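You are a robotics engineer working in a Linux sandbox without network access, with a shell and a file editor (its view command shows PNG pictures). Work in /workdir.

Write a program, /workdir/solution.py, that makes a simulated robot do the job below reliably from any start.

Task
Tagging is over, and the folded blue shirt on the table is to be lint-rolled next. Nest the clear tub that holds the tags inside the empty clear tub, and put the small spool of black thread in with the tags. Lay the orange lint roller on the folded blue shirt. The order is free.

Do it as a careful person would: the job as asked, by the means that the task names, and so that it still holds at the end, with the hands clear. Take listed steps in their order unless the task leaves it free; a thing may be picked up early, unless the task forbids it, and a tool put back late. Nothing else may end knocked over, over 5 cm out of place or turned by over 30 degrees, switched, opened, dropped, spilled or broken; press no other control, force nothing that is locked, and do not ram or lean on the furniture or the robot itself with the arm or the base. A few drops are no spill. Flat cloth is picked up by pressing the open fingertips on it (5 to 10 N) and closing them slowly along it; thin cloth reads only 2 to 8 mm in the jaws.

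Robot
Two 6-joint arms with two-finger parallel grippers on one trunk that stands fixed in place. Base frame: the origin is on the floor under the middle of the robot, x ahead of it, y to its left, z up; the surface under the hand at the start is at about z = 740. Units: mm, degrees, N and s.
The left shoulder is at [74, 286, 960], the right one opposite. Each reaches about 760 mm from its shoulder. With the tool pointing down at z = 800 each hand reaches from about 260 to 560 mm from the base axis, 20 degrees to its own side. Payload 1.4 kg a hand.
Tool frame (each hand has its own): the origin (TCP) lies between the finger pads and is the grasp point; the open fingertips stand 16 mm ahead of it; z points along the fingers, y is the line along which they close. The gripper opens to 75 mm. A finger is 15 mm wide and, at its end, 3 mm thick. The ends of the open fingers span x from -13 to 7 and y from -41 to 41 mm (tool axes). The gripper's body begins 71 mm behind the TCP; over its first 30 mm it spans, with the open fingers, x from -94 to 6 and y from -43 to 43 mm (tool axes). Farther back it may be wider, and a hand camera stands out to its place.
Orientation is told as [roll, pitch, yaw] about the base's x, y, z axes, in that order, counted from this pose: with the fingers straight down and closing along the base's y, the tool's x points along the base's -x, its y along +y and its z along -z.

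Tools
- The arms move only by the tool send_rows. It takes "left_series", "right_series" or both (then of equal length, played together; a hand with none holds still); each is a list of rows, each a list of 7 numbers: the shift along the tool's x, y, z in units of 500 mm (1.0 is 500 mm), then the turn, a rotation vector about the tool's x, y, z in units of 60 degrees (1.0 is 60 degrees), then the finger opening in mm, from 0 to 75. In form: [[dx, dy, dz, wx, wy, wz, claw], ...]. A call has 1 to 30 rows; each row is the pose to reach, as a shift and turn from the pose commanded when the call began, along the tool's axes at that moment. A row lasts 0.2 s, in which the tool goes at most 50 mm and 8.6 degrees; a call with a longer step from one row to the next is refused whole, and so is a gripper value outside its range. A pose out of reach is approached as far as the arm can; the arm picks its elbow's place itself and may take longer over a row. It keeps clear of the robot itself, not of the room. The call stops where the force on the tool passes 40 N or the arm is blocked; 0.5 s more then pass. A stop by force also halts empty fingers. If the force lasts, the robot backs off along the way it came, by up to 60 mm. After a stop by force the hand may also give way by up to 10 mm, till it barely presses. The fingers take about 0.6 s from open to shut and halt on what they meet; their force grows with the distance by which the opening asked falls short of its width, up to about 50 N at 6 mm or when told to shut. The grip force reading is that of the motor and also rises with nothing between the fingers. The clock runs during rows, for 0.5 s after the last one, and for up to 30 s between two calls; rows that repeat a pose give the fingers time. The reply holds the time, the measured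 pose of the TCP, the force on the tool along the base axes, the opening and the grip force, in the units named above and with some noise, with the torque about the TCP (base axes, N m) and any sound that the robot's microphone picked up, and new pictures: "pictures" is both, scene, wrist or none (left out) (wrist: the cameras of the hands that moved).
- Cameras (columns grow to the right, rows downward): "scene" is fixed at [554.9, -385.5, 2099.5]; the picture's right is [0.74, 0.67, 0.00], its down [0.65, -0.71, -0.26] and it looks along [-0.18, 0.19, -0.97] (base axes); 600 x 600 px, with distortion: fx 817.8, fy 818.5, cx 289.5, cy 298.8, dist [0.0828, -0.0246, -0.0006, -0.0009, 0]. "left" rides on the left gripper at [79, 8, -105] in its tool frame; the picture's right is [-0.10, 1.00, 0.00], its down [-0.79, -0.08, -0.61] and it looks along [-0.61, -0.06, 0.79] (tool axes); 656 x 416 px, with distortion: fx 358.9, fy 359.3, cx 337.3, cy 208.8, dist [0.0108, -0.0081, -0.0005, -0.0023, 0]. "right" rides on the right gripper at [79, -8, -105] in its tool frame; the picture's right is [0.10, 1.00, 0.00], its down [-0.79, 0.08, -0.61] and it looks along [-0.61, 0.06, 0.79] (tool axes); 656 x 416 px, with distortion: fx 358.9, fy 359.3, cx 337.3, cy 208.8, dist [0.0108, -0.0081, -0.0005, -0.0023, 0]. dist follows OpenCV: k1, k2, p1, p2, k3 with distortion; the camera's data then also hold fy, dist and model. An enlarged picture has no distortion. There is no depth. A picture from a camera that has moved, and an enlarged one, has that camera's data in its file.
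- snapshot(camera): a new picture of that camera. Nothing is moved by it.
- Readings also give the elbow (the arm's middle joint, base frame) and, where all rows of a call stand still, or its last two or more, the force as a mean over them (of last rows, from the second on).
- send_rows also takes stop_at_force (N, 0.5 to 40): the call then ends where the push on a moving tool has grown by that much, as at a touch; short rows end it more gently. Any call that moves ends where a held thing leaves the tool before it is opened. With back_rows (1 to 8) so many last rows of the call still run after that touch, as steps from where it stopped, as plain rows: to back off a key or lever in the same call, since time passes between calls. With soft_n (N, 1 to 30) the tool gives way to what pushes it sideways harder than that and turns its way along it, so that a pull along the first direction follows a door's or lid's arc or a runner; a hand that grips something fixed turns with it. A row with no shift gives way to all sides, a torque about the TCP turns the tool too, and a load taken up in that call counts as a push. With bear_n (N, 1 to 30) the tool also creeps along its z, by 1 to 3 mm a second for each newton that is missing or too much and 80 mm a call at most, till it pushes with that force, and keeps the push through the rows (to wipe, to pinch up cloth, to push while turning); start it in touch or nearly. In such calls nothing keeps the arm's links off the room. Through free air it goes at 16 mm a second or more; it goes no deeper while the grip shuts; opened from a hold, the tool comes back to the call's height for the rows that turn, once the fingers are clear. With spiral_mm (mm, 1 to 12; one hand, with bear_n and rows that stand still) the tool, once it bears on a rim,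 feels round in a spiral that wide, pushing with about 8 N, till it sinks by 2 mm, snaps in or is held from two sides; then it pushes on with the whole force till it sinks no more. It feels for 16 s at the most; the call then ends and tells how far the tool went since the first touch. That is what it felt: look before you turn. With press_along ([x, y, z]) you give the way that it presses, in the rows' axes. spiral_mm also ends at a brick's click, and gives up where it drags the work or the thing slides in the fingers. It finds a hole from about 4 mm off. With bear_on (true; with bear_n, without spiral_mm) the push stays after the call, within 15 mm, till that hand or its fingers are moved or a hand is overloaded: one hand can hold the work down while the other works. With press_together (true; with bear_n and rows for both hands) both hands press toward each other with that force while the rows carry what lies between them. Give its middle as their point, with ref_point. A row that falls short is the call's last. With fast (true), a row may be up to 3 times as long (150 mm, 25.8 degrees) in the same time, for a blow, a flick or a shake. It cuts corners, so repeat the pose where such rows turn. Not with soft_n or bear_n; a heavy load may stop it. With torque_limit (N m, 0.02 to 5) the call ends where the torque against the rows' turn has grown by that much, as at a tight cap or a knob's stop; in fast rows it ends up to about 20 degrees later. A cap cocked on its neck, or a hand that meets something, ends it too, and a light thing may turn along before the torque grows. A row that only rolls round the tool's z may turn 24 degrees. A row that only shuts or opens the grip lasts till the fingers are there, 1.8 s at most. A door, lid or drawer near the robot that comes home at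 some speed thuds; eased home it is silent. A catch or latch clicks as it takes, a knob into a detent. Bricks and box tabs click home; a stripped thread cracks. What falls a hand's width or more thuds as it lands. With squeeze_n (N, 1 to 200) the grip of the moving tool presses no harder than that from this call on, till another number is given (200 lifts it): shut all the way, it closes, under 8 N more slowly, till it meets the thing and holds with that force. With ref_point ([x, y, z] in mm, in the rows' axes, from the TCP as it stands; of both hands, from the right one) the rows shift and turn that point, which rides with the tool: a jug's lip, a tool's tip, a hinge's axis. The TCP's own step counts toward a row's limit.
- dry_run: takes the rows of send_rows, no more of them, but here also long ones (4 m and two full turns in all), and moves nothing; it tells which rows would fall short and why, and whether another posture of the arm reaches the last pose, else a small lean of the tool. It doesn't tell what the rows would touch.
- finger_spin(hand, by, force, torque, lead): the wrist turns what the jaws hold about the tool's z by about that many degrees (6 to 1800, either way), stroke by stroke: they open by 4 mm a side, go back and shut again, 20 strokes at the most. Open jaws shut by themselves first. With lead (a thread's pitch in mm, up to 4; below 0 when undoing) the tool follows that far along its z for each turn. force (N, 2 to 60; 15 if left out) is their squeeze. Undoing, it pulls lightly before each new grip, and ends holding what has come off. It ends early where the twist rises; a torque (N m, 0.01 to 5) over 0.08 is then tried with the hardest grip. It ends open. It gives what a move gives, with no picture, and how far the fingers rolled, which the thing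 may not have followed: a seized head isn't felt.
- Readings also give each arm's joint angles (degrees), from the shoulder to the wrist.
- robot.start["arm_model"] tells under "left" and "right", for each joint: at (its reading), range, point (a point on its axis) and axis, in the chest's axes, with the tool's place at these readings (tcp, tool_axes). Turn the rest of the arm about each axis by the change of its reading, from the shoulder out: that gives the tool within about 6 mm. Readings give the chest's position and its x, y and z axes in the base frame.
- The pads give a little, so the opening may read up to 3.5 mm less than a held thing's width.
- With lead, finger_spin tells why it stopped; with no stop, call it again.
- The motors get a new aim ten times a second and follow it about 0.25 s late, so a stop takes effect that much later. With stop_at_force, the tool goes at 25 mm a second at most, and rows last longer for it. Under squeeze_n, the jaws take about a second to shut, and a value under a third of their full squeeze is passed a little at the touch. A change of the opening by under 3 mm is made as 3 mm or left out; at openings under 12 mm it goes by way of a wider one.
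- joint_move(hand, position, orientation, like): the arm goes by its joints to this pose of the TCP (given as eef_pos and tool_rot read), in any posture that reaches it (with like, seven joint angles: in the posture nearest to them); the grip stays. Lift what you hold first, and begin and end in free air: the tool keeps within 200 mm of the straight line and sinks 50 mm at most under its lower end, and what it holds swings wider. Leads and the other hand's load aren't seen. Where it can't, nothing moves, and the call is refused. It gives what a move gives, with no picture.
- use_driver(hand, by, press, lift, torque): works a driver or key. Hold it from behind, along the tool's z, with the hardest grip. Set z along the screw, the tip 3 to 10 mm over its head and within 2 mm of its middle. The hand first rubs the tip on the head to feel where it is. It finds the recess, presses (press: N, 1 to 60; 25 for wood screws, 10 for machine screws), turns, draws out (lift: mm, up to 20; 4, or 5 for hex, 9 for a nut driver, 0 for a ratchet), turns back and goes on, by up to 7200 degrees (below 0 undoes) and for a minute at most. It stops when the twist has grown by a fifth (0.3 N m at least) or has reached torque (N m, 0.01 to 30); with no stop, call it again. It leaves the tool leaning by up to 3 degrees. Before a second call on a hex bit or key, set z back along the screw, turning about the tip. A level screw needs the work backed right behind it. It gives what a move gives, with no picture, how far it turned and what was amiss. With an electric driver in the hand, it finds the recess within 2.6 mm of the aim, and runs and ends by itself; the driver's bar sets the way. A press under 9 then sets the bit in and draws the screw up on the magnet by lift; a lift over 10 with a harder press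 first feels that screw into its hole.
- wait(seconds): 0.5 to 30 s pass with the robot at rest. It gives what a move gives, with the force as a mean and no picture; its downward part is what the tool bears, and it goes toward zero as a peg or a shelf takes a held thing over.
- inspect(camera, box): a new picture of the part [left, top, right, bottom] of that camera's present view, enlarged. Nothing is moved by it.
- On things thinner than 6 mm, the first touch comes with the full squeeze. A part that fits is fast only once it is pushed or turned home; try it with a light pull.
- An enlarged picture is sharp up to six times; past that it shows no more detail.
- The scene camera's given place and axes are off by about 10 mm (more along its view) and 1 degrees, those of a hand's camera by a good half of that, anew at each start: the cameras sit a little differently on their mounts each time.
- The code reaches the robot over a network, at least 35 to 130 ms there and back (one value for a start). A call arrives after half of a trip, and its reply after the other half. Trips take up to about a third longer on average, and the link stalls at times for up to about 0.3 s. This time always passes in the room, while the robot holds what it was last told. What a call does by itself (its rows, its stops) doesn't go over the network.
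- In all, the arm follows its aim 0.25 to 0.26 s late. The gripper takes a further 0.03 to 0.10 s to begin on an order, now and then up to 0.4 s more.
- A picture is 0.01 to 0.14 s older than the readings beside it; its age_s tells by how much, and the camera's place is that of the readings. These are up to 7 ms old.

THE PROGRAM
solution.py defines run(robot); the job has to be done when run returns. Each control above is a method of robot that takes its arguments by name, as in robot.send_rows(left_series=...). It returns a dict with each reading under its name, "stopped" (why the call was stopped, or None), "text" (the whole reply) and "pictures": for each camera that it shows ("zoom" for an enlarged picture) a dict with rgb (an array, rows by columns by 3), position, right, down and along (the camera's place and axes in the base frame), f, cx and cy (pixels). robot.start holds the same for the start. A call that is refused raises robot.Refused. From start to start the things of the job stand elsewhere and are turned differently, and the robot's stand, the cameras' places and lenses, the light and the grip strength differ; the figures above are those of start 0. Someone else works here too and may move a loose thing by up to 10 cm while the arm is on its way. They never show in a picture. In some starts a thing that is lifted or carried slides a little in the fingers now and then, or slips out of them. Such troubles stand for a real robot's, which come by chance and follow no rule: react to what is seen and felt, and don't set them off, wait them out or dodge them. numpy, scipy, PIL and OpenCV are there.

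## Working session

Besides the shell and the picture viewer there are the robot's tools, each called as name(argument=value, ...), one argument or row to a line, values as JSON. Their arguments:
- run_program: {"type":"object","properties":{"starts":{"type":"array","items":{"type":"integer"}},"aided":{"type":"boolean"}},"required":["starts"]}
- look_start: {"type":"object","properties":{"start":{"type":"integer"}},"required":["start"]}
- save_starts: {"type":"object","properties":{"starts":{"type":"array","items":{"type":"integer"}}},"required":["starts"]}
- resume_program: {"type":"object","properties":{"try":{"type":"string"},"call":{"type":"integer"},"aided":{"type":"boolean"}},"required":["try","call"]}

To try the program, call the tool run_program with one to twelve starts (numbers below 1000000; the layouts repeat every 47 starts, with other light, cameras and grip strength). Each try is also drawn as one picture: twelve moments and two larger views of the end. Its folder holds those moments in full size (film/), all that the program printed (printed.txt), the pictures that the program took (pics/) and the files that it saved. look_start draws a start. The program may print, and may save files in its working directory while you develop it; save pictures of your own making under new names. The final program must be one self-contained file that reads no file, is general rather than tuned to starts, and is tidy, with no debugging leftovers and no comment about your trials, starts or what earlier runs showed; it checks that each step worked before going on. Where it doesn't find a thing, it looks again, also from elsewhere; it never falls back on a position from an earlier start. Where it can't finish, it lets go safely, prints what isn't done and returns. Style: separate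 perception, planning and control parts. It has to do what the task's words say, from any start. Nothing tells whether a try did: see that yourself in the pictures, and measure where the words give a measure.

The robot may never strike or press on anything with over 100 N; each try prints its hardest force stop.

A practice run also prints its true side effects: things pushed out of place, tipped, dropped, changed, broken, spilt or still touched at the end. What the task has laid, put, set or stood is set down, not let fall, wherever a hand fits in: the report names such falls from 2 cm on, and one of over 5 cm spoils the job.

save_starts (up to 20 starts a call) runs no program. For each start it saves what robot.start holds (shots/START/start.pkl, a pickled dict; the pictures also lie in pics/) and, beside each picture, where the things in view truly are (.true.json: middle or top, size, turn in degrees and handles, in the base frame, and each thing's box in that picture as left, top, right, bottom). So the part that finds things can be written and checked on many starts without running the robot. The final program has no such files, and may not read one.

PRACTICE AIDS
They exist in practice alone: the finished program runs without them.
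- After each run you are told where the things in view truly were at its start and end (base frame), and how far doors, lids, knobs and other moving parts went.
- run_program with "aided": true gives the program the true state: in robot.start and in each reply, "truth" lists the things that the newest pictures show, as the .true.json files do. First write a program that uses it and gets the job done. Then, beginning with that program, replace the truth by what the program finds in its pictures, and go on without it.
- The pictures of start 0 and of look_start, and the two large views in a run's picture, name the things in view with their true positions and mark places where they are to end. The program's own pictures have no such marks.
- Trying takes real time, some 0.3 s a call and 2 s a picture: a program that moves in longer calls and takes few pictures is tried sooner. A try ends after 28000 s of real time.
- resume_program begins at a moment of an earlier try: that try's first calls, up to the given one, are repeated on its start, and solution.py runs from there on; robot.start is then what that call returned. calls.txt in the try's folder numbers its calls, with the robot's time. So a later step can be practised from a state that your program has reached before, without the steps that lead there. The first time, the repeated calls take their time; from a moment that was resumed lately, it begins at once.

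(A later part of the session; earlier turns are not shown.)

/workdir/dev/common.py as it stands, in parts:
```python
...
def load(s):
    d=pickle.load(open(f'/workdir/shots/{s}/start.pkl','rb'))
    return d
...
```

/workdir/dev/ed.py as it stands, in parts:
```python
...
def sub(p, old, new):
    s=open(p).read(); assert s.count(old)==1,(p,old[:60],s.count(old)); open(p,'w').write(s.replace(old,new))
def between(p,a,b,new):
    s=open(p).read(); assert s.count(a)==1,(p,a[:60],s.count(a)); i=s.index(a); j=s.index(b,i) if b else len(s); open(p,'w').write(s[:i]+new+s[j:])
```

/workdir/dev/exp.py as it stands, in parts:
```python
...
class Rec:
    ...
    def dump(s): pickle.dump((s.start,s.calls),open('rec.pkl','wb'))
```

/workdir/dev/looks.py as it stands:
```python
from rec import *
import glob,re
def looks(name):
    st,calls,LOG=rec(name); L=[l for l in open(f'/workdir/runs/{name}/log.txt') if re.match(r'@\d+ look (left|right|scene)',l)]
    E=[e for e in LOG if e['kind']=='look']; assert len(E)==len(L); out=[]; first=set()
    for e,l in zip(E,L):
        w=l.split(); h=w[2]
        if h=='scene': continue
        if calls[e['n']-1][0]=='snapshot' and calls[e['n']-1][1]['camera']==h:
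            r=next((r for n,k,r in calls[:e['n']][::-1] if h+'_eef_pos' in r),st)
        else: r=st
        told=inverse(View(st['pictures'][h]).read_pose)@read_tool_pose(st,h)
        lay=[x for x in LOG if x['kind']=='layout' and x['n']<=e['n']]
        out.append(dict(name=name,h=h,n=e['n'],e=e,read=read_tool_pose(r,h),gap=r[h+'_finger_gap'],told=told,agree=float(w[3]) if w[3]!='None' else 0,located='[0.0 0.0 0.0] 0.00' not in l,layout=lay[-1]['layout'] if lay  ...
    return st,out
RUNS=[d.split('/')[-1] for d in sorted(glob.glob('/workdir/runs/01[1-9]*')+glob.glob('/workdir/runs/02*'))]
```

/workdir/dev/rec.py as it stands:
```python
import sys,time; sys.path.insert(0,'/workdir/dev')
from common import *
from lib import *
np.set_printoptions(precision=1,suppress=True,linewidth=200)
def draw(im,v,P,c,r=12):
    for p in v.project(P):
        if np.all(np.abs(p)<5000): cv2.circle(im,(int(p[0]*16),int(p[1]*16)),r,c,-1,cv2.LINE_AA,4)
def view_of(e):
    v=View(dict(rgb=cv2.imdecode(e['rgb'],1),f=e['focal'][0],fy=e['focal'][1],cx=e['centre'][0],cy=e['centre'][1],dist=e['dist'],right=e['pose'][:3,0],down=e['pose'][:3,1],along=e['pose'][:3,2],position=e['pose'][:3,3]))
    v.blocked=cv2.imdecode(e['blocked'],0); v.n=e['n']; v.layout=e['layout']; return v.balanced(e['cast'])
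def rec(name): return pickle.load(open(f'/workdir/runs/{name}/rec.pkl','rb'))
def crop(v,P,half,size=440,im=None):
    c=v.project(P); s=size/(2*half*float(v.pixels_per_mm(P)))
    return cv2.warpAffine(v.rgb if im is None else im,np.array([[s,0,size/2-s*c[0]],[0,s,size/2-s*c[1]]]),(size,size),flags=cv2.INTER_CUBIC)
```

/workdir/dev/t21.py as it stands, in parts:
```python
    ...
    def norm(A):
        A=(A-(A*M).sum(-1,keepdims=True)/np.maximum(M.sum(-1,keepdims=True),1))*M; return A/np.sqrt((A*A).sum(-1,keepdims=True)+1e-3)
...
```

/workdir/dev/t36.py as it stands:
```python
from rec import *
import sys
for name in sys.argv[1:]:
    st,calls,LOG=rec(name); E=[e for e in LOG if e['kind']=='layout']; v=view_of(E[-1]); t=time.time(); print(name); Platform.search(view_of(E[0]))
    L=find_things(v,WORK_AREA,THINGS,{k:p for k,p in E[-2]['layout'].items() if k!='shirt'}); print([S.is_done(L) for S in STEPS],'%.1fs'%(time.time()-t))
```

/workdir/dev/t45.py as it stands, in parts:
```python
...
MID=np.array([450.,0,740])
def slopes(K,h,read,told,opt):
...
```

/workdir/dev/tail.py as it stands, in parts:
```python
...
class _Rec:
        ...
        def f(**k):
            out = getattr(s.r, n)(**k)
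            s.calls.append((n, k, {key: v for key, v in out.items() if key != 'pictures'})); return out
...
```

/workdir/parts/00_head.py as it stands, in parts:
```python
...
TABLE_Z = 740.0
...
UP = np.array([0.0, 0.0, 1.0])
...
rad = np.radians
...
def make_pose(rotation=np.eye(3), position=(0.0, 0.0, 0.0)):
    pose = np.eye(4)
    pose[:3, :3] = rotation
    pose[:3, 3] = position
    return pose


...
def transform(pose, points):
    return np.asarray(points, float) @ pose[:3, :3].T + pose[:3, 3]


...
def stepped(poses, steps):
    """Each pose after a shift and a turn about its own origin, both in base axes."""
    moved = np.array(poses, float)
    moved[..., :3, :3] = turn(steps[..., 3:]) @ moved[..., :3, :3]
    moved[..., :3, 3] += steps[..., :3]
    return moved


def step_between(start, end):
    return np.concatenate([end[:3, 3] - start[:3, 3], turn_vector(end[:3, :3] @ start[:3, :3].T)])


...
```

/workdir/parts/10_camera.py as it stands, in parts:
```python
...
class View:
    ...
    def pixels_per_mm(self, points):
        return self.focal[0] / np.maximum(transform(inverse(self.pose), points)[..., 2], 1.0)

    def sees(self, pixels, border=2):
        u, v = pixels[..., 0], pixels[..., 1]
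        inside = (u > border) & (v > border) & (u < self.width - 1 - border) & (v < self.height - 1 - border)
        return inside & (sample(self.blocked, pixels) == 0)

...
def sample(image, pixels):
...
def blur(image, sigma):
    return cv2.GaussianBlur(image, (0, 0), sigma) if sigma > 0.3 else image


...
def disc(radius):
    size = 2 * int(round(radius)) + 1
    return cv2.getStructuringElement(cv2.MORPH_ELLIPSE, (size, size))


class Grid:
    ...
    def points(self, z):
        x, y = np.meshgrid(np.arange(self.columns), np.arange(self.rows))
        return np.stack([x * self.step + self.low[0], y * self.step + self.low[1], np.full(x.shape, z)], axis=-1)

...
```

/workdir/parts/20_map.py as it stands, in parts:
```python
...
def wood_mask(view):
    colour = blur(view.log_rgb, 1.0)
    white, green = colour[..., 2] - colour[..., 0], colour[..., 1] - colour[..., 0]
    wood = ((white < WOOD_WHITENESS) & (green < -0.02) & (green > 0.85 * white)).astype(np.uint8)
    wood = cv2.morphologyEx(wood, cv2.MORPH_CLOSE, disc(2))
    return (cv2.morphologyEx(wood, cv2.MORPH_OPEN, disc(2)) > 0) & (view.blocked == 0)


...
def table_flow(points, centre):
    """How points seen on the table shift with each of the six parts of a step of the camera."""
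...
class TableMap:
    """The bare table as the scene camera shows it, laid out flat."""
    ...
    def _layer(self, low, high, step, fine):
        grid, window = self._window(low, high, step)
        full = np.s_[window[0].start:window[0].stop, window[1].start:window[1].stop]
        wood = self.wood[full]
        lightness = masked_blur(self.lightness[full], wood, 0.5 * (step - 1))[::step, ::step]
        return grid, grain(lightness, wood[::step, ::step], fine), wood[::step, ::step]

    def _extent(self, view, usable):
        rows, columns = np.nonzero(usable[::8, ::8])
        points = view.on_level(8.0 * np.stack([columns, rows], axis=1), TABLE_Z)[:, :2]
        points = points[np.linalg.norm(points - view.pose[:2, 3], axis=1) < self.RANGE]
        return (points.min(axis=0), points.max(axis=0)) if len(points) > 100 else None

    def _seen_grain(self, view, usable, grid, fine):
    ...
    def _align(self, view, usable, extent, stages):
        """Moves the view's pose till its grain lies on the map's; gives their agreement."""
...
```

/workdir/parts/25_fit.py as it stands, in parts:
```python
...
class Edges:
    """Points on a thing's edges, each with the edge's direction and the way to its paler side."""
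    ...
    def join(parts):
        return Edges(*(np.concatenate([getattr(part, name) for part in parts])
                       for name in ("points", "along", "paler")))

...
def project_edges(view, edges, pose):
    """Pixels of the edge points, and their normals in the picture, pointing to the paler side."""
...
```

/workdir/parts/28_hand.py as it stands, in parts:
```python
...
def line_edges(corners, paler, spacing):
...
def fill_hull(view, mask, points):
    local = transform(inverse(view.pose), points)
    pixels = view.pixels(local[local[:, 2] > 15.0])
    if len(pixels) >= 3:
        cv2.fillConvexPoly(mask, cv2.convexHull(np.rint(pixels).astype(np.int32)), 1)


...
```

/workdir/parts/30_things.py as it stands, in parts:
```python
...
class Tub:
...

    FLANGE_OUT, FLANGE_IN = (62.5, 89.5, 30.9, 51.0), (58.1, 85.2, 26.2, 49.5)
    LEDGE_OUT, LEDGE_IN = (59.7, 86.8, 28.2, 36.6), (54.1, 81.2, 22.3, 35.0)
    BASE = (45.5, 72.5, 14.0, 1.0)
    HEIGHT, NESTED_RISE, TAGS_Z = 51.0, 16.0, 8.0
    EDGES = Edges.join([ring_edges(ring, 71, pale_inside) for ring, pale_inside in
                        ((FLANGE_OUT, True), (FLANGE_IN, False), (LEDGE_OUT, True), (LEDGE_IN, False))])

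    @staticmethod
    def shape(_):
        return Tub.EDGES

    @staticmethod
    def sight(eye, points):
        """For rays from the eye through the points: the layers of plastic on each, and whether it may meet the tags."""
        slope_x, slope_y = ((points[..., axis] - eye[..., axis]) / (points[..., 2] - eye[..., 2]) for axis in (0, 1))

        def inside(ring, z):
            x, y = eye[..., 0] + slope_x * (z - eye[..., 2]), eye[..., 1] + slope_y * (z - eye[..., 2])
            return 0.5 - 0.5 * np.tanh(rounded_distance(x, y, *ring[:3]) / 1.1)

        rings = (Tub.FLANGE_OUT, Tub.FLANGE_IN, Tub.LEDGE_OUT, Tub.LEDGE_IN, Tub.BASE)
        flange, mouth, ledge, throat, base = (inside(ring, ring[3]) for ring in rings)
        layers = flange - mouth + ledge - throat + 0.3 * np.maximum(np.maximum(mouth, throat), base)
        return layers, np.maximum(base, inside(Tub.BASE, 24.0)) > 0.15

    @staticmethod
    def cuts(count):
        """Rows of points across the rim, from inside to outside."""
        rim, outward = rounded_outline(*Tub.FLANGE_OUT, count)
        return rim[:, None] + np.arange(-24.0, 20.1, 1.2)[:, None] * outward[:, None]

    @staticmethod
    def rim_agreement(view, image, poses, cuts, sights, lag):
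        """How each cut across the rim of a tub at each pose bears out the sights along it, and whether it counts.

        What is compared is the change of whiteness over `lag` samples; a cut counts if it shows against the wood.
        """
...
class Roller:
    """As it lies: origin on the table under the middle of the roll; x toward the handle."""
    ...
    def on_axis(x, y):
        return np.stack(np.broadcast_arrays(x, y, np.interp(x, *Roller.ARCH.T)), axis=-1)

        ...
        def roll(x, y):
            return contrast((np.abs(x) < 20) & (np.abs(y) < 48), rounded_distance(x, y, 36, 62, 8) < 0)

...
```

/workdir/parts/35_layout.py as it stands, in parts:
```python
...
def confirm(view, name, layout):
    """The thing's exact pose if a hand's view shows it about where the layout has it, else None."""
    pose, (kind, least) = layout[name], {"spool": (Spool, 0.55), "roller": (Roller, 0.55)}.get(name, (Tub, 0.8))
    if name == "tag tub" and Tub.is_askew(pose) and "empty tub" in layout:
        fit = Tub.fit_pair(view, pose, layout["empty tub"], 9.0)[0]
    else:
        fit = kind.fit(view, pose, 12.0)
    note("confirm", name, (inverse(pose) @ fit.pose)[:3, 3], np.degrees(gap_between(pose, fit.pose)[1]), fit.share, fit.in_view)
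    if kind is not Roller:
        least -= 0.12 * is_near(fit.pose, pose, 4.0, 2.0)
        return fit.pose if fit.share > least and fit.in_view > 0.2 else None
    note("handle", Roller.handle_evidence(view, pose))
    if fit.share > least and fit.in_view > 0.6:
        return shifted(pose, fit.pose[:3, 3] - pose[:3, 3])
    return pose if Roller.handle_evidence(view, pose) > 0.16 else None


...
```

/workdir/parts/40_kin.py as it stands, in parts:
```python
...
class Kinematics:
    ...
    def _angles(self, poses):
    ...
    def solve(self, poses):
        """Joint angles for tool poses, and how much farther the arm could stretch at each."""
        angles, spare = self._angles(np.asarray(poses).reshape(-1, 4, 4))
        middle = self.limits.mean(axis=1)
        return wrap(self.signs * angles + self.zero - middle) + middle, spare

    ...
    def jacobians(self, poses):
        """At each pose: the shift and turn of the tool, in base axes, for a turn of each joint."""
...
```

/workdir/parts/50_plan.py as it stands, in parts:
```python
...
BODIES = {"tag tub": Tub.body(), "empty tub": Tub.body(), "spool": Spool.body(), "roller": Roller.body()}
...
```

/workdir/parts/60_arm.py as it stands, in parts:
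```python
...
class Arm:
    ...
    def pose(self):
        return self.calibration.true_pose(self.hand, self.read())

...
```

View /workdir/view/a.png

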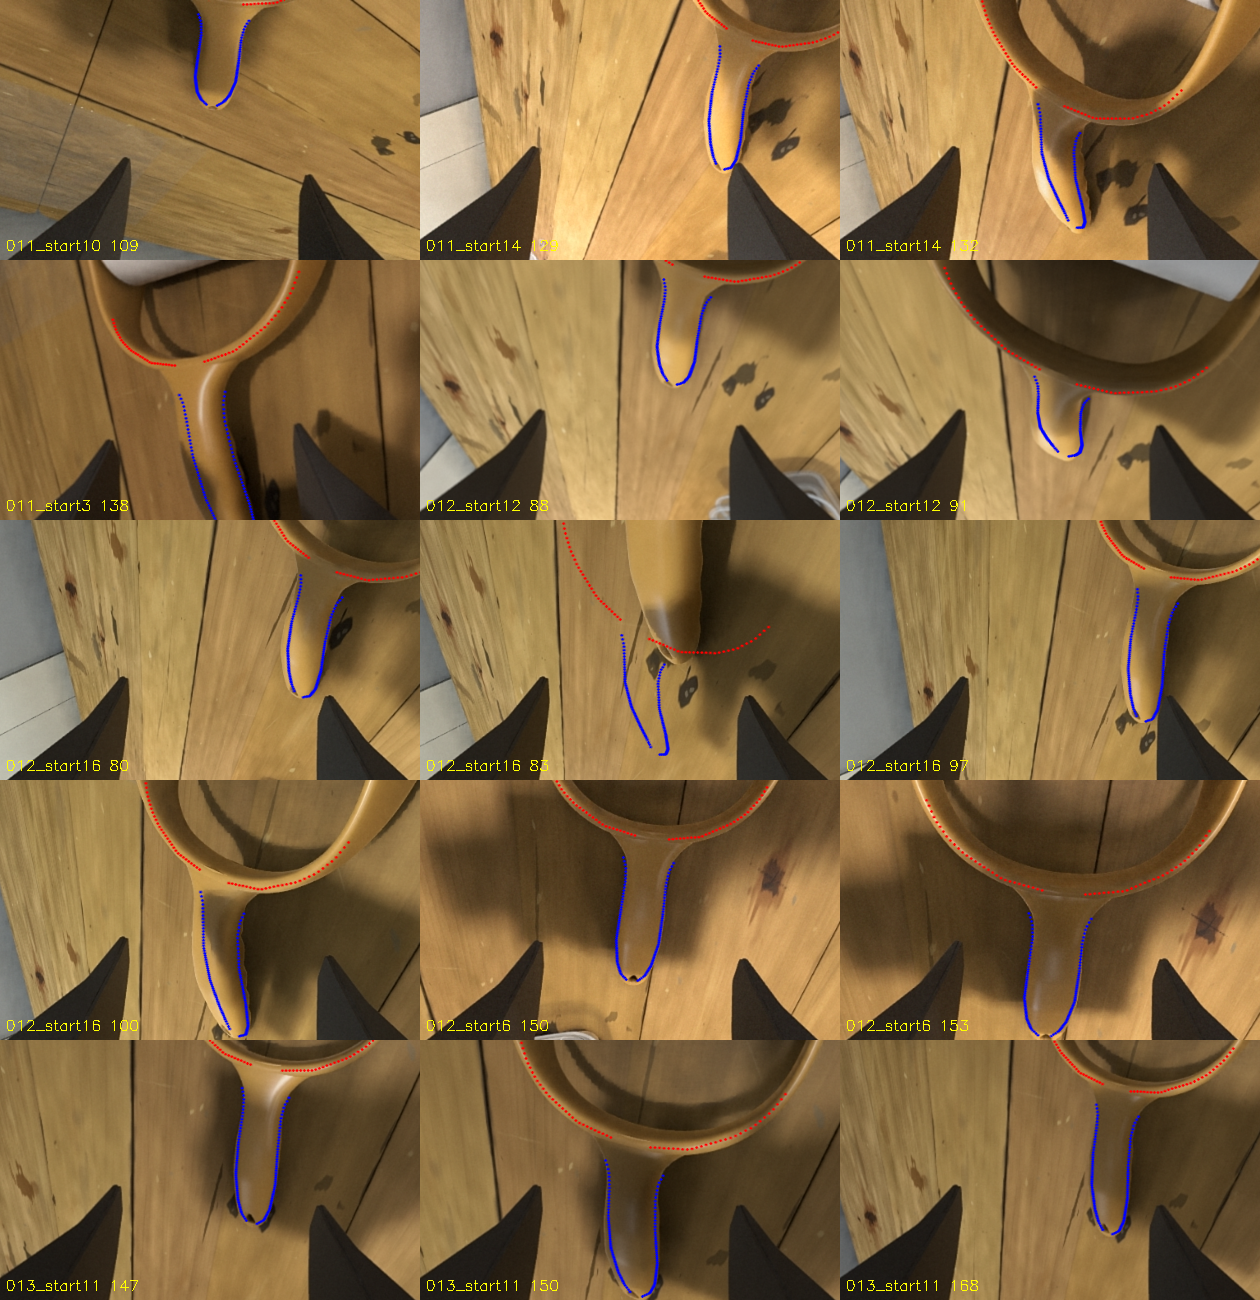

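```bash
cd /workdir/dev; cat > e1.py <<'E'
from ed import *
between('30_things.py','''    @staticmethod
    def handle_edges():''','''    @staticmethod
    def fit(view, pose, span):
        def shape(at):
            return Roller''','''    @staticmethod
    def outline_evidence(view, pose, line, lift, unseen):
        """How clearly the colour changes along a line (x, y) of the frame and its mirror image."""
        edges = Edges.join([line_edges(Roller.on_axis(line[:, 0], side * line[:, 1]) + lift * UP, [1.0, side, 0.0], 2.0)
                            for side in (-1, 1)])
        scale = float(view.pixels_per_mm(pose[:3, 3]))
        pixels, normals = project_edges(view, edges, pose)
        cuts = pixels[:, None] + normals[:, None] * scale * np.arange(-4, 4.1)[:, None]
        colours, visible = sample(blur(view.log_rgb, 0.5 * scale), cuts), view.sees(pixels)
        step = np.linalg.norm(colours[:, 2:] - colours[:, :-2], axis=-1).max(axis=1)
        return float(np.minimum(step[visible], 0.3).mean()) if visible.mean() > 0.3 else unseen

    @staticmethod
    def handle_evidence(view, pose):
        return Roller.outline_evidence(view, pose, Roller.HANDLE, 0.0, 0.08)

    @staticmethod
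    def frame_shows(view, pose):
        """Whether handle and fork are where the pose has them; for a close view that misses the roll."""
        return min(Roller.handle_evidence(view, pose), Roller.outline_evidence(view, pose, Roller.FORK[3:], 9.0, 0.3)) > 0.22

''')
sub('35_layout.py','return pose if Roller.handle_evidence(view, pose) > 0.16 else None','return pose if Roller.frame_shows(view, pose) else None')
E
cat ed.py; python3 e1.py; sed -n '/def frame_shows/,/def search/p' ../parts/30_things.py
grep -hE "^@[0-9]+ (pair)" -B1 ../runs/01[123]*/log.txt | grep -v '^--' | sed -E 's/\(\(empty tub\) [^)]*\)//g' | cut -c1-130 | paste - - | awk '!s[$3$4$5$6$7$8$9]++' | cut -c1-220
```

```text
import os; os.chdir('/workdir/parts')
def sub(p, old, new):
    s=open(p).read(); assert s.count(old)==1,(p,old[:60],s.count(old)); open(p,'w').write(s.replace(old,new))
def between(p,a,b,new):
    s=open(p).read(); assert s.count(a)==1,(p,a[:60],s.count(a)); i=s.index(a); j=s.index(b,i) if b else len(s); open(p,'w').write(s[:i]+new+s[j:])
    def frame_shows(view, pose):
        """Whether handle and fork are where the pose has them; for a close view that misses the roll."""
        return min(Roller.handle_evidence(view, pose), Roller.outline_evidence(view, pose, Roller.FORK[3:], 9.0, 0.3)) > 0.22

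    @staticmethod
    def fit(view, pose, span):
        def shape(at):
            return Roller.roll_edges(view, at)

        image = view.paleness()
        pose = settle(view, image, shape, pose, level_shifts(span, 1.5), yaw_turns(6, 2), 1.2, 0.3)
        return fit_edges(view, blur(image, 0.7), shape, pose, ON_TABLE, (3.0, 2.5, 2.0, 1.5), 0.08)

    @staticmethod
    def search(view, grid):
@81 tubs (((empty tub tag tub) [543.0 263.5] 0.88 1.00) )	@81 pair [543.2 261.9 757.3] 0.27 0.93 1.00 [542.6 264.1] 0.92 1.00
@79 tubs (((empty tub tag tub) [554.0 241.5] 0.89 1.00))	@79 pair [555.4 242.4 756.6] 1.57 0.96 1.00 [553.4 240.9] 0.96 1.00
@127 tubs (((tag tub) [586.0 147.0] 0.75 1.00) ((empty tub tag tub) [585.0 147.5] 0.92 1.00) )	@127 pair [586.7 146.6 759.0] 1.78 0.93 1.00 [584.9 147.4] 0.93 1.00
@133 tubs (((tag tub) [209.0 501.0] 0.82 0.96) ((empty tub tag tub) [210.0 501.0] 0.91 0.96))	@133 pair [211.7 501.9 758.4] 1.65 0.94 0.94 [209.3 500.3] 0.92 0.96
@165 tubs (((tag tub) [209.0 501.0] 0.81 0.96) ((empty tub tag tub) [210.0 501.0] 0.90 0.96))	@165 pair [209.8 502.0 755.0] 0.48 0.92 0.96 [209.4 500.4] 0.92 0.96
@86 tubs (((tag tub) [473.0 136.0] 0.76 0.88) ((empty tub tag tub) [472.5 135.5] 0.89 0.88))	@86 pair [471.4 135.6 753.3] 0.17 0.92 0.98 [472.9 136.3] 0.95 0.88
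@78 tubs (((empty tub tag tub) [548.5 171.5] 0.86 1.00))	@78 pair [547.3 172.6 752.0] 1.30 0.91 1.00 [548.4 170.9] 0.91 1.00
@82 tubs (((empty tub tag tub) [396.5 235.5] 0.90 1.00)  )	@82 pair [395.7 236.2 753.9] 0.85 0.95 1.00 [397.1 235.8] 0.96 1.00
@77 tubs (((empty tub tag tub) [287.0 494.0] 0.93 0.79))	@77 pair [287.3 494.4 755.7] 0.90 0.92 0.85 [287.0 494.0] 0.93 0.79
@95 tubs (((empty tub tag tub) [529.5 119.0] 0.93 0.83))	@95 pair [529.1 120.2 753.6] 0.67 0.95 0.85 [528.7 119.6] 0.95 0.83
@123 tubs (((empty tub tag tub) [529.0 119.0] 0.93 0.83))	@123 pair [529.1 120.1 753.7] 0.73 0.95 0.85 [528.7 119.7] 0.96 0.83
@80 tubs (((tag tub) [365.0 110.0] 0.83 1.00) ((empty tub tag tub) [365.5 110.5] 0.92 1.00) )	@80 pair [370.8 106.3 758.8] 7.3 0.94 1.00 [363.3 111.2] 0.94 1.00
@136 tubs (((tag tub) [365.0 110.0] 0.84 1.00) ((empty tub tag tub) [365.5 110.5] 0.92 1.00) )	@136 pair [370.5 106.3 757.9] 7.1 0.94 1.00 [363.2 111.5] 0.95 1.00
@112 tubs ()	@112 pair [574.0 -31.4 739.9] 16.4 0.59 0.88 [503.6 125.8] 0.95 0.83
@121 tubs ()	@121 pair [562.0 -6.8 767.0] 21.6 0.91 0.88 [503.7 126.0] 0.96 0.83
@136 tubs ()	@136 pair [562.1 -6.9 765.9] 21.6 0.91 0.88 [503.6 126.1] 0.96 0.83
@145 tubs ()	@145 pair [561.9 -6.8 766.9] 21.7 0.91 0.88 [503.8 125.9] 0.96 0.83
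@176 tubs ()	@176 pair [562.0 -6.8 766.6] 21.6 0.91 0.88 [503.7 126.0] 0.96 0.83
@185 tubs ()	@185 pair [561.8 -6.7 767.6] 21.8 0.91 0.88 [503.7 125.9] 0.96 0.83
@213 tubs ( )	@213 pair [511.7 118.5 833.7] 4.4 0.03 0.58 [440.0 293.5] 0.91 0.92
@222 tubs ( )	@222 pair [476.1 129.5 762.2] 14.2 0.04 0.54 [440.0 293.7] 0.92 0.92
@91 tubs (((tag tub) [545.0 144.5] 0.71 1.00) ((empty tub tag tub) [545.0 143.0] 0.94 1.00) )	@91 pair [545.4 141.8 757.1] 1.27 0.96 1.00 [544.6 143.8] 0.96 1.00
@104 tubs (((tag tub) [370.5 147.5] 0.76 0.88) ((empty tub tag tub) [370.5 147.5] 0.88 0.88))	@104 pair [367.6 148.0 749.8] 0.43 0.93 0.81 [370.9 147.7] 0.92 0.88
@145 tubs (((tag tub) [529.5 142.0] 0.91 1.00) ((empty tub tag tub) [530.5 141.5] 0.93 1.00))	@145 pair [531.0 138.4 743.2] 3.9 0.96 1.00 [528.7 143.5] 0.96 1.00
@86 tubs (((tag tub) [399.5 194.5] 0.76 0.94) ((empty tub tag tub) [399.0 195.0] 0.88 0.92))	@86 pair [399.6 196.0 755.3] 0.88 0.94 0.92 [399.0 194.0] 0.94 0.92
@78 tubs (((empty tub tag tub) [430.0 165.0] 0.87 0.54))	@78 pair [421.9 176.2 743.3] 13.8 0.88 0.75 [426.7 171.7] 0.86 0.75
@87 tubs (((empty tub tag tub) [460.5 84.5] 0.91 1.00))	@87 pair [459.9 84.5 754.2] 0.71 0.96 1.00 [460.9 84.7] 0.95 1.00
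@81 tubs (((empty tub tag tub) [343.0 219.5] 0.91 0.71))	@81 pair [343.1 220.1 752.7] 1.36 0.92 0.71 [344.3 219.2] 0.93 0.71
@80 tubs (((empty tub tag tub) [526.0 122.0] 0.87 0.83))	@80 pair [526.1 124.6 753.3] 0.94 0.95 0.85 [525.5 121.9] 0.95 0.83
@104 tubs (((tag tub) [512.0 58.5] 0.88 0.69) ((empty tub tag tub) [511.5 57.5] 0.78 0.69)  )	@104 pair [509.5 56.5 744.3] 4.1 0.73 0.71 [509.4 76.4] 0.68 0.69
@81 tubs (((tag tub) [354.5 181.0] 0.82 0.60) ((empty tub tag tub) [354.0 181.0] 0.94 0.60))	@81 pair [352.8 181.8 754.6] 1.61 0.96 0.58 [354.4 180.6] 0.95 0.60
```

```bash
cd /workdir/dev; python3 t36.py 010_start1 009_start3 2>&1 | cut -c1-200; cat ../runs/010_start1/printed.txt | tail -5 | cut -c1-200
```

```text
010_start1
@0 platform [-0.8 -9.3] 0.43 0.66 0.75 32
@0 tubs (((tag tub) [538.0 271.0] 0.75 0.83) ((empty tub tag tub) [537.0 271.5] 0.78 0.83) ((empty tub) [291.5 -501.5] 0.76 0.31))
@0 pair [531.6 279.7 763.6] 8.5 0.93 0.98 [537.4 270.9] 0.92 0.83
@0 spool (([542.1 268.1 790.9] True 0.92) ([511.6 309.8 798.6] True 0.48) ([519.9 221.7 780.0] False 0.40))
@0 roller ([605.5 -451.8] 0.97 0.30)
[np.True_, np.False_, np.True_] 21.8s
009_start3
@0 platform [-6.7 1.7] -1.05 0.71 0.85 15
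@0 tubs (((empty tub) [641.0 -259.0] 0.77 0.29))
@0 pair [289.2 506.2 738.1] 22.7 0.02 0.54 [189.8 474.3] 0.67 0.71
@0 spool (([157.2 500.6 754.0] False 0.53) ([670.1 -8.6 754.0] False 0.44) ([145.9 496.5 761.3] True 0.40))
@0 roller ([638.9 -37.5] 0.90 0.30)
[False, False, np.True_] 26.9s
Not done, or not seen to be done: put the spool in with the tags.
real 536 s, cpu 91 s
```

```bash
cd /workdir/dev
cat > t47.py <<'E'
from looks import *
from multiprocessing import Pool
def one(name):
    st,L=looks(name); _,_,LOG=rec(name); T=TableMap(view_of([e for e in LOG if e['kind']=='layout'][0])); out=[]
    for l in L:
        if not l['located']: continue
        v=view_of(l['e']); cov=np.zeros_like(v.blocked)
        for k,p in l['layout'].items():
            if k in BODIES: fill_hull(v,cov,transform(p,BODIES[k]))
        if l['gap']<9: cov[:]|=0
        usable=wood_mask(v)&(cv2.dilate(cov,disc(5))==0); ext=T._extent(v,usable)
        if ext is None: continue
        grid,known,wood=T._layer(ext[0]-40,ext[1]+40,2,0.8); seen,mask=T._seen_grain(v,usable,grid,0.8)
        both=(cv2.erode(wood.astype(np.uint8),disc(2))>0)&(cv2.erode(mask.astype(np.uint8),disc(2))>0)
        sl=(np.dstack(np.gradient(known,2)[::-1])+np.dstack(np.gradient(seen,2)[::-1]))[both]/2
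        m=np.einsum('ni,nij->nj',sl,table_flow(grid.points(TABLE_Z)[both],v.pose[:3,3]))
        C=np.linalg.inv(m.T@m); d=(v.pose@l['told'])[:3,3]-v.pose[:3,3]; M=np.eye(6); M[:3,3:]=np.cross(np.eye(3),d).T
        out.append(((name,l['h'],l['n']),both.sum()*4,M@C@M.T))
    return out
if __name__=='__main__':
    R=sum(Pool(6).map(one,RUNS),[]); pickle.dump({k:(a,c) for k,a,c in R},open('regcov.pkl','wb')); print(len(R))
E
nproc; time python3 t47.py; cat > t48.py <<'E'
from t45 import *
RC=pickle.load(open('regcov.pkl','rb')); opt={'mount':5.,'off':2.}; rows=[]
for d in D:
    L=[l for l in d['L'] if l['located'] and (l['name'],l['h'],l['n']) in RC]
    A=[slopes(d['K'][l['h']],l['h'],l['read'],l['told'],opt) for l in L]; sp=A[0][1]; A=np.array([a for a,_ in A])
    exp=np.zeros(len(sp)); exp[:6]=step_between(make_pose(position=MID),d['base']@make_pose(position=MID))
    y=np.array([step_between(l['read'],l['cam']@l['told']) for l in L])-A@exp; N=np.array([2.]*3+[rad(.35)]*3)
    for i,l in enumerate(L):
        I=[j for j,m in enumerate(L) if j!=i and m['gap']>20]
        a=(A[I]/N[:,None]).reshape(-1,len(sp)); x=np.linalg.solve(a.T@a+np.diag(sp**-2.),a.T@(y[I]/N).ravel())
        r=y[i]-A[i]@x; ar,C=RC[l['name'],l['h'],l['n']]
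        if sum(L[j]['h']==l['h'] for j in I)>=3: rows.append((l['name'],l['n'],l['gap'],l['agree'],ar,np.sqrt(np.trace(C[:3,:3])),np.linalg.norm(r[:3]),np.degrees(np.linalg.norm(r[3:]))))
for lo,hi,t in ((70,80,'open'),(20,30,'spool/handle'),(0,11,'tub/fork')):
    S=[r for r in rows if lo<r[2]<hi]; X=np.array([r[3:] for r in S]); print(t,len(S))
    for a,b in zip([0,.1,.15,.2,.3,.5,1],[.1,.15,.2,.3,.5,1,99]):
        k=(X[:,2]>=a)&(X[:,2]<b)
        if k.any(): print('  sd %.2f-%.2f n=%3d area %6.0f  err rms %.1f max %.1f  ang rms %.2f max %.2f'%(a,b,k.sum(),np.median(X[k,1]),np.sqrt((X[k,3]**2).mean()),X[k,3].max(),np.sqrt((X[k,4]**2).mean()),X[k,4].max()))
    for r in sorted(S,key=lambda r:-r[6])[:7]: print('    %s @%d gap %.0f agree %.2f area %d sd %.2f err %.1f %.2f'%r)
E
python3 t48.py
```

```text
2
415
open 240
  sd 0.20-0.30 n= 19 area  46612  err rms 2.6 max 8.6  ang rms 0.35 max 0.74
  sd 0.30-0.50 n=124 area  44102  err rms 3.0 max 13.8  ang rms 0.44 max 2.31
  sd 0.50-1.00 n= 81 area  44428  err rms 4.5 max 14.5  ang rms 0.69 max 2.88
  sd 1.00-99.00 n= 16 area  24520  err rms 7.6 max 20.0  ang rms 1.44 max 3.32
    012_start16 @11 gap 75 agree 0.70 area 29092 sd 1.40 err 20.0 3.32
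    013_start6 @11 gap 75 agree 0.72 area 38792 sd 1.27 err 14.6 3.06
    013_start11 @11 gap 75 agree 0.72 area 41304 sd 0.90 err 14.5 2.88
    011_start10 @109 gap 75 agree 0.79 area 49296 sd 0.47 err 13.8 2.31
    012_start6 @11 gap 75 agree 0.72 area 38804 sd 1.27 err 13.4 3.04
    013_start11 @11 gap 75 agree 0.70 area 40888 sd 0.85 err 12.9 0.29
    013_start13 @88 gap 75 agree 0.88 area 46452 sd 0.35 err 12.4 1.78
spool/handle 60
  sd 0.20-0.30 n= 21 area  41364  err rms 2.2 max 3.9  ang rms 0.26 max 0.51
  sd 0.30-0.50 n= 28 area  32944  err rms 3.2 max 8.5  ang rms 0.50 max 1.30
  sd 0.50-1.00 n= 11 area  18520  err rms 2.2 max 3.9  ang rms 0.44 max 0.92
    012_start16 @27 gap 25 agree 0.95 area 48764 sd 0.32 err 8.5 1.30
    011_start10 @28 gap 25 agree 0.86 area 36352 sd 0.48 err 5.4 0.57
    012_start16 @106 gap 26 agree 0.85 area 28436 sd 0.42 err 4.8 0.33
    013_start13 @33 gap 24 agree 0.92 area 41916 sd 0.33 err 4.7 0.25
    013_start18 @125 gap 27 agree 0.83 area 27056 sd 0.31 err 4.4 0.22
    013_start11 @24 gap 25 agree 0.57 area 12076 sd 0.66 err 3.9 0.92
    012_start31 @26 gap 25 agree 0.93 area 33540 sd 0.28 err 3.9 0.15
tub/fork 83
  sd 0.20-0.30 n=  1 area  44020  err rms 2.8 max 2.8  ang rms 0.87 max 0.87
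  sd 0.30-0.50 n= 29 area  34844  err rms 9.3 max 43.4  ang rms 1.37 max 5.52
  sd 0.50-1.00 n= 47 area  25564  err rms 11.3 max 68.0  ang rms 2.07 max 12.77
  sd 1.00-99.00 n=  6 area  26596  err rms 3.3 max 6.0  ang rms 0.98 max 1.28
    013_start6 @83 gap 5 agree 0.66 area 14268 sd 0.82 err 68.0 12.77
    013_start6 @86 gap 5 agree 0.64 area 26668 sd 0.47 err 43.4 3.59
    013_start6 @78 gap 5 agree 0.72 area 11692 sd 0.89 err 18.2 3.38
    013_start6 @68 gap 5 agree 0.66 area 32928 sd 0.34 err 15.5 5.52
    012_start38 @68 gap 4 agree 0.69 area 31288 sd 0.81 err 9.6 0.86
    013_start11 @91 gap 5 agree 0.81 area 11168 sd 0.95 err 8.4 1.04
    011_start10 @144 gap 6 agree 0.71 area 32524 sd 0.46 err 7.7 0.71
real	0m12.493s
user	0m19.661s
sys	0m3.823s
```

```bash
cd /workdir/dev; ls ../runs/013_start13/pics | head -30 | tr '\n' ' '; cat > t49.py <<'E'
from t45 import *
import json,glob
np.set_printoptions(precision=1,formatter={'float':lambda x:'%5.1f'%x})
opt={'mount':5.,'off':2.}
for d in D:
    if d['name'] not in sys.argv[1:]: continue
    L=[l for l in d['L'] if l['located']]
    A=[slopes(d['K'][l['h']],l['h'],l['read'],l['told'],opt) for l in L]; sp=A[0][1]; A=np.array([a for a,_ in A])
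    exp=np.zeros(len(sp)); exp[:6]=step_between(make_pose(position=MID),d['base']@make_pose(position=MID))
    y=np.array([step_between(l['read'],l['cam']@l['told']) for l in L])-A@exp; N=np.array([2.]*3+[rad(.35)]*3); w=np.ones(len(L))
    for _ in range(8):
        a=(A/N[:,None]*w[:,None,None]).reshape(-1,len(sp)); x=np.linalg.solve(a.T@a+np.diag(sp**-2.),a.T@(y/N*w[:,None]).ravel())
        w=1/np.sqrt(1+(((y-A@x)/N)**2).sum(1)/6)
    print(d['name'])
    for i,l in enumerate(L):
        r=y[i]-A[i]@x; K=d['K'][l['h']]; J=K.jacobians(l['read'][None])[0]; q=np.linalg.solve(J,r); ang=K._angles(l['read'][None])[0][0]
        # best single joint
        fit=[((J[:,k]/N)@(r/N)/((J[:,k]/N)@(J[:,k]/N)),k) for k in range(6)]; v,k=min(fit,key=lambda f:np.linalg.norm((r-J[:,f[1]]*f[0])/N))
        print(' ',l['h'][0],'%3d'%l['n'],'%.2f gap %2d'%(l['agree'],l['gap']),'res',r[:3],np.degrees(r[3:]),'joint %d %5.1f left %.1f'%(k,np.degrees(v),np.linalg.norm((r-J[:,k]*v)/N)),'link pitch %3d side %3d roll %4d'%(np.degrees(ang[1:4].sum()),np.degrees(ang[4]),np.degrees(ang[5])))
E
python3 t49.py 013_start13 011_start10 012_start16
```

```text
000_left.json 000_left.png 000_right.json 000_right.png 000_scene.json 000_scene.png 003_zoom.json 003_zoom.png 004_zoom.json 004_zoom.png 005_zoom.json 005_zoom.png 006_zoom.json 006_zoom.png 007_zoom.json 007_zoom.png 008_zoom.json 008_zoom.png 009_zoom.json 009_zoom.png 010_zoom.json 010_zoom.png 011_zoom.json 011_zoom.png 014_right.json 014_right.png 017_right.json 017_right.png 022_right.json 022_right.png 011_start10
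  l  11 0.87 gap 75 res [  0.9  -0.6  -0.7] [ -0.2  -0.4  -0.0] joint 4  -0.4 left 0.8 link pitch  89 side   0 roll   27
  r  11 0.80 gap 75 res [  1.4   1.1   1.7] [  0.0  -0.3  -0.1] joint 2  -0.4 left 0.6 link pitch  90 side   0 roll   16
  r  13 0.93 gap 75 res [ -0.4  -2.1   1.4] [  0.1  -0.2  -0.1] joint 0  -0.2 left 1.1 link pitch  94 side   0 roll   48
  r  16 0.88 gap 75 res [ -0.6  -1.8   0.7] [ -0.1  -0.2  -0.2] joint 0  -0.3 left 0.9 link pitch  95 side   0 roll   49
  r  24 0.90 gap 25 res [ -1.2  -1.1   0.9] [  0.1  -0.2   0.1] joint 1  -0.1 left 1.0 link pitch  95 side   0 roll   49
  r  28 0.86 gap 25 res [  1.6  -0.1  -0.6] [  0.4   0.3  -0.3] joint 4  -0.3 left 1.5 link pitch  94 side   0 roll   98
  l  46 0.84 gap 75 res [  0.6   0.1   0.7] [  0.1  -0.2  -0.0] joint 2  -0.1 left 0.6 link pitch  89 side -15 roll   25
  l  49 0.81 gap 75 res [  0.5   0.8   0.6] [  0.2  -0.2   0.0] joint 4   0.3 left 0.5 link pitch  89 side -16 roll   26
  l  55 0.75 gap  4 res [  0.8   1.8   0.2] [  0.1  -0.1   0.1] joint 4   0.3 left 0.7 link pitch  89 side -16 roll   24
  l  59 0.74 gap  4 res [  0.6   0.2  -1.1] [  0.3  -0.0   0.2] joint 4   0.3 left 0.8 link pitch  78 side   2 roll  -73
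  l  61 0.89 gap  4 res [ -0.8  -1.3  -0.3] [ -0.1  -0.1  -0.0] joint 0   0.1 left 0.6 link pitch  77 side  -1 roll  -59
  l  66 0.88 gap  4 res [ -0.5   0.2   1.0] [ -0.0  -0.2   0.2] joint 1  -0.1 left 0.7 link pitch  76 side  -1 roll  -60
  l  81 0.85 gap 75 res [ -1.7  -3.1   0.6] [ -0.1   0.2  -0.6] joint 0   0.4 left 1.1 link pitch  51 side   2 roll   -3
  l  84 0.74 gap 75 res [  0.4   0.1   0.3] [ -0.1   0.3  -0.2] joint 4  -0.3 left 1.0 link pitch  51 side   3 roll   -3
  l  90 0.53 gap  8 res [  0.5   0.8  -1.3] [  0.3   0.5   0.1] joint 3   0.4 left 1.1 link pitch  52 side   3 roll   -3
  r 109 0.79 gap 75 res [  6.0   6.3  11.2] [  0.4  -2.3   0.3] joint 2  -2.2 left 2.6 link pitch  69 side   3 roll   -5
  r 112 0.67 gap 75 res [ -2.0  -0.5  -1.3] [ -0.3  -0.2   0.0] joint 4   0.3 left 1.4 link pitch  73 side   3 roll   -5
  r 135 0.77 gap 74 res [ -1.2   3.3   0.1] [ -0.1  -0.2   0.1] joint 0   0.3 left 0.9 link pitch  71 side  -6 roll   18
  r 138 0.73 gap 74 res [ -1.1   0.4  -1.1] [ -0.1   0.2   0.1] joint 2   0.2 left 0.5 link pitch  72 side  -7 roll   19
  r 144 0.71 gap  6 res [ -3.0  -1.1  -2.7] [ -0.2   0.3   0.1] joint 2   0.5 left 0.8 link pitch  72 side  -6 roll   18
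012_start16
  l  11 0.82 gap 74 res [ -2.5  -1.1  -2.6] [ -0.4  -1.2   0.1] joint 3  -0.7 left 3.3 link pitch  89 side   0 roll  -44
  r  11 0.70 gap 74 res [-15.9  -2.3 -10.8] [ -0.8  -3.0   0.8] joint 4   1.3 left 12.7 link pitch  89 side   0 roll   22
  r  13 0.82 gap 74 res [ -0.4   0.9   1.9] [  0.1  -0.1   0.3] joint 0   0.2 left 1.1 link pitch  89 side   2 roll    6
  r  16 0.70 gap 74 res [ -1.1  -0.4   1.5] [  0.1  -0.0  -0.2] joint 5   0.2 left 1.0 link pitch  89 side   0 roll    7
  r  23 0.70 gap 24 res [ -0.6  -0.6   0.1] [  0.0  -0.3  -0.2] joint 0  -0.2 left 1.0 link pitch  88 side   0 roll    8
  r  27 0.95 gap 24 res [  1.4  -0.8   0.9] [ -0.2   0.1  -0.3] joint 0  -0.2 left 0.9 link pitch  90 side   1 roll   40
  l  45 0.83 gap 74 res [ -1.2  -0.5   0.6] [  0.1   0.3  -0.3] joint 0   0.2 left 0.9 link pitch  73 side  31 roll  -39
  l  48 0.75 gap 74 res [ -0.7  -0.2  -0.9] [  0.2   0.1  -0.1] joint 1   0.1 left 0.5 link pitch  72 side  32 roll  -40
  l  55 0.69 gap  4 res [  1.8   1.0  -2.1] [  0.1   0.2  -0.0] joint 1   0.2 left 1.1 link pitch  70 side  30 roll  -35
  l  61 0.89 gap  4 res [ -0.3  -0.1   1.3] [ -0.0   0.1   0.2] joint 5   0.2 left 0.7 link pitch  58 side  -6 roll   28
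  l  65 0.82 gap  4 res [  0.7   0.4   2.4] [  0.0  -0.1   0.3] joint 1  -0.2 left 0.9 link pitch  56 side  -5 roll   28
  r  80 0.91 gap 74 res [  0.2   0.3  -1.4] [ -0.2   0.0  -0.0] joint 1   0.1 left 0.5 link pitch  44 side  -3 roll  -69
  r  83 0.88 gap 74 res [  1.5  -1.7   0.0] [ -0.1   0.0  -0.2] joint 0  -0.2 left 0.5 link pitch  43 side  -5 roll  -69
  r  97 0.81 gap 74 res [  0.5   0.7  -0.9] [ -0.1  -0.1  -0.0] joint 1   0.1 left 0.7 link pitch  46 side -13 roll  -71
  r 100 0.79 gap 74 res [  0.3   1.2   0.4] [  0.0  -0.1   0.2] joint 0   0.1 left 0.5 link pitch  46 side -13 roll  -71
  r 106 0.85 gap 26 res [  1.1   2.3  -1.3] [ -0.1   0.1   0.3] joint 0   0.2 left 1.2 link pitch  47 side -12 roll  -72
013_start13
  l  11 0.86 gap 74 res [  0.4  -0.8  -0.4] [ -0.6  -0.5   0.1] joint 4  -0.6 left 1.0 link pitch  90 side   0 roll   19
  r  11 0.64 gap 74 res [  0.2   3.5   5.4] [ -0.8   0.5  -0.4] joint 5   0.5 left 4.2 link pitch  89 side   0 roll    8
  r  13 0.74 gap 74 res [ -1.4   0.8  -1.4] [ -0.0  -0.1  -0.0] joint 2   0.1 left 1.1 link pitch  85 side   2 roll   21
  r  16 0.69 gap 74 res [  0.1   0.6  -0.4] [  0.2  -0.2  -0.1] joint 3  -0.2 left 0.6 link pitch  86 side   2 roll   23
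  r  20 0.79 gap 74 res [ -0.1  -0.4   0.6] [  0.0  -0.3  -0.0] joint 1  -0.2 left 0.5 link pitch  85 side   2 roll   23
  r  23 0.74 gap 74 res [  0.7  -1.1   1.2] [  0.0  -0.2  -0.0] joint 1  -0.2 left 0.7 link pitch  86 side   2 roll   23
  r  29 0.70 gap 24 res [  0.7  -0.3   0.2] [  0.1  -0.1   0.0] joint 2  -0.1 left 0.4 link pitch  86 side   2 roll   23
  r  33 0.92 gap 24 res [  1.2  -1.9   0.4] [ -0.3   0.1  -0.0] joint 4   0.3 left 1.0 link pitch  85 side   2 roll   37
  l  53 0.84 gap 74 res [ -0.6  -0.9   0.1] [  0.1  -0.0  -0.2] joint 0   0.2 left 0.3 link pitch  76 side  -6 roll  -32
  l  56 0.83 gap 74 res [ -0.2  -0.5  -0.1] [  0.2  -0.0  -0.1] joint 5  -0.2 left 0.7 link pitch  75 side  -8 roll  -33
  l  62 0.81 gap  5 res [  1.1   0.9  -1.4] [  0.2   0.2   0.3] joint 0  -0.2 left 1.1 link pitch  75 side  -8 roll  -33
  l  68 0.80 gap  5 res [  0.1   0.5   0.4] [  0.0  -0.1  -0.0] joint 1  -0.1 left 0.3 link pitch  94 side -16 roll   51
  l  73 0.80 gap  5 res [ -0.4   0.4   1.0] [  0.0  -0.1   0.1] joint 1  -0.1 left 0.5 link pitch  94 side -15 roll   51
  r  88 0.88 gap 74 res [ -9.0  -0.2  -7.8] [ -0.3   1.8   0.3] joint 2   1.8 left 1.3 link pitch  73 side   0 roll   18
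  r  91 0.87 gap 74 res [  0.1   1.8   0.2] [  0.0   0.2   0.3] joint 0   0.2 left 0.7 link pitch  72 side   0 roll   18
  r  93 0.87 gap 74 res [  0.2   0.7   0.2] [  0.0   0.1   0.1] joint 0   0.1 left 0.4 link pitch  74 side   0 roll   18
  r 101 0.84 gap 25 res [  0.8  -0.8  -1.2] [ -0.1   0.2  -0.0] joint 1   0.2 left 0.7 link pitch  75 side   0 roll   17
```

```bash
cd /workdir/dev
cat > t50.py <<'E'
from looks import *
import json
from t45 import slopes,MID
D={d['name']:d for d in pickle.load(open('calib.pkl','rb'))}
def model(d):
    L=[l for l in d['L'] if l['located']]; opt={'mount':5.,'off':2.}
    A=[slopes(d['K'][l['h']],l['h'],l['read'],l['told'],opt) for l in L]; sp=A[0][1]; A=np.array([a for a,_ in A])
    exp=np.zeros(len(sp)); exp[:6]=step_between(make_pose(position=MID),d['base']@make_pose(position=MID))
    y=np.array([step_between(l['read'],l['cam']@l['told']) for l in L])-A@exp; N=np.array([1.5]*3+[rad(.25)]*3); w=np.array([.2 if l['n']==11 else 1. for l in L])
    for _ in range(8):
        a=(A/N[:,None]*w[:,None,None]).reshape(-1,len(sp)); x=np.linalg.solve(a.T@a+np.diag(sp**-2.),a.T@(y/N*w[:,None]).ravel())
        w=1/np.sqrt(1+(((y-A@x)/N)**2).sum(1)/6)
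    return lambda h,read,told: stepped(read,slopes(d['K'][h],h,read,told,opt)[0]@(x+exp))
if __name__=='__main__':
  for name in ('013_start13',):
    st,L=looks(name); F=sorted(glob.glob(f'../runs/{name}/pics/*_left.json')+glob.glob(f'../runs/{name}/pics/*_right.json'))
    for f,l in zip(F[2:],L[2:]):
        j=json.load(open(f)); cam=make_pose(Rotation.from_matrix(np.array([j['right'],j['down'],j['along']]).T).as_matrix(),j['position'])
        print(f[-14:],l['n'],step_between(l['read'],cam@l['told'])[:3],end='; ')
  print()
  for name in ('012_start16','013_start6','013_start11','013_start13'):
    st,L=looks(name); _,_,LOG=rec(name); E=[e for e in LOG if e['kind']=='layout'][0]; T=TableMap(view_of(E)); f=model(D[name])
    for l in L[:2]:
        true=f(l['h'],l['read'],l['told']); out=[]
        for hide in (0,1):
            v=view_of(l['e']); cov=np.zeros_like(v.blocked)
            for k,p in E['layout'].items():
                if k in BODIES and hide: fill_hull(v,cov,transform(p,BODIES[k]))
            usable=wood_mask(v)&(cv2.dilate(cov,disc(5))==0); ext=T._extent(v,usable)
            out.append(step_between(true,v.pose@l['told'])[:3])
            for k in range(2):
                a=T._align(v,usable,ext,[(2,.8,15),(1,1.,15)]); out+=[round(a,2),step_between(true,v.pose@l['told'])[:3]]
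        print(name,l['h'],*out)
E
python3 t50.py
```

```text
014_right.json 13 [-0.3  0.3 -0.3]; 017_right.json 16 [-0.3  0.2 -0.1]; 022_right.json 20 [-0.   0.3 -0.4]; 025_right.json 23 [-0.2  0.   0.2]; 033_right.json 29 [-0.2  0.4 -0.3]; 037_right.json 33 [-0.1  0.1 -0.4]; /061_left.json 53 [-0.8 -0.4  0.2]; /064_left.json 56 [-0.2 -0.3  0. ]; /072_left.json 62 [-0.3 -0.3 -0.2]; /077_left.json 66 [-0.2  0.1 -0.3]; /079_left.json 68 [-0.1  0.3 -0.1]; /085_left.json 73 [ 0.   0.4 -0.3]; 102_right.json 88 [-2.1 -0.3 -2.3]; 105_right.json 91 [0.  0.1 0.1]; 107_right.json 93 [-0.2  0.3 -0.1]; 117_right.json 101 [0.2 0.1 0. ]; 
012_start16 left [-3.1 -1.1 -2.9] 0.8 [-3.  -1.1 -2.9] 0.8 [-3.  -1.1 -2.9] [-3.1 -1.1 -2.9] 0.86 [-3.  -1.5 -3. ] 0.86 [-3.  -1.5 -3. ]
012_start16 right [-16.2  -2.7 -11. ] 0.45 [-15.9   3.5 -11.5] 0.45 [-15.9   3.6 -11.6] [-16.2  -2.7 -11. ] 0.86 [-2.   1.7  0.1] 0.86 [-2.   1.7  0.1]
013_start6 left [-1.9  1.   0. ] 0.82 [-1.9  0.9  0. ] 0.82 [-1.9  0.9  0. ] [-1.9  1.   0. ] 0.88 [-1.9  0.8  0.1] 0.88 [-1.9  0.8  0.1]
013_start6 right [-10.6  -1.   -9.1] 0.61 [-10.5  -1.   -9.1] 0.61 [-10.4  -1.   -9.1] [-10.6  -1.   -9.1] 0.83 [-0.6 -0.6  0.9] 0.83 [-0.6 -0.6  0.9]
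013_start11 left [-4.6 -5.  -3. ] 0.65 [-4.6 -5.  -3. ] 0.65 [-4.6 -5.  -3. ] [-4.6 -5.  -3. ] 0.74 [-4.7 -5.6 -3.4] 0.74 [-4.7 -5.6 -3.4]
013_start11 right [ -3.9 -13.4  -3.9] 0.6 [ -3.9 -13.4  -3.9] 0.6 [ -3.9 -13.4  -3.9] [ -3.9 -13.4  -3.9] 0.82 [-0.1  3.  -0.1] 0.82 [-0.1  3.  -0.2]
013_start13 left [ 0.4 -0.4 -0.5] 0.82 [ 0.3 -0.4 -0.5] 0.82 [ 0.3 -0.4 -0.5] [ 0.4 -0.4 -0.5] 0.82 [ 0.4 -0.5 -0.4] 0.82 [ 0.4 -0.5 -0.4]
013_start13 right [0.4 3.4 5.6] 0.6 [0.3 4.3 5. ] 0.6 [0.3 4.3 5. ] [0.4 3.4 5.6] 0.84 [-1.7  0.3  2.3] 0.84 [-1.7  0.3  2.3]
```

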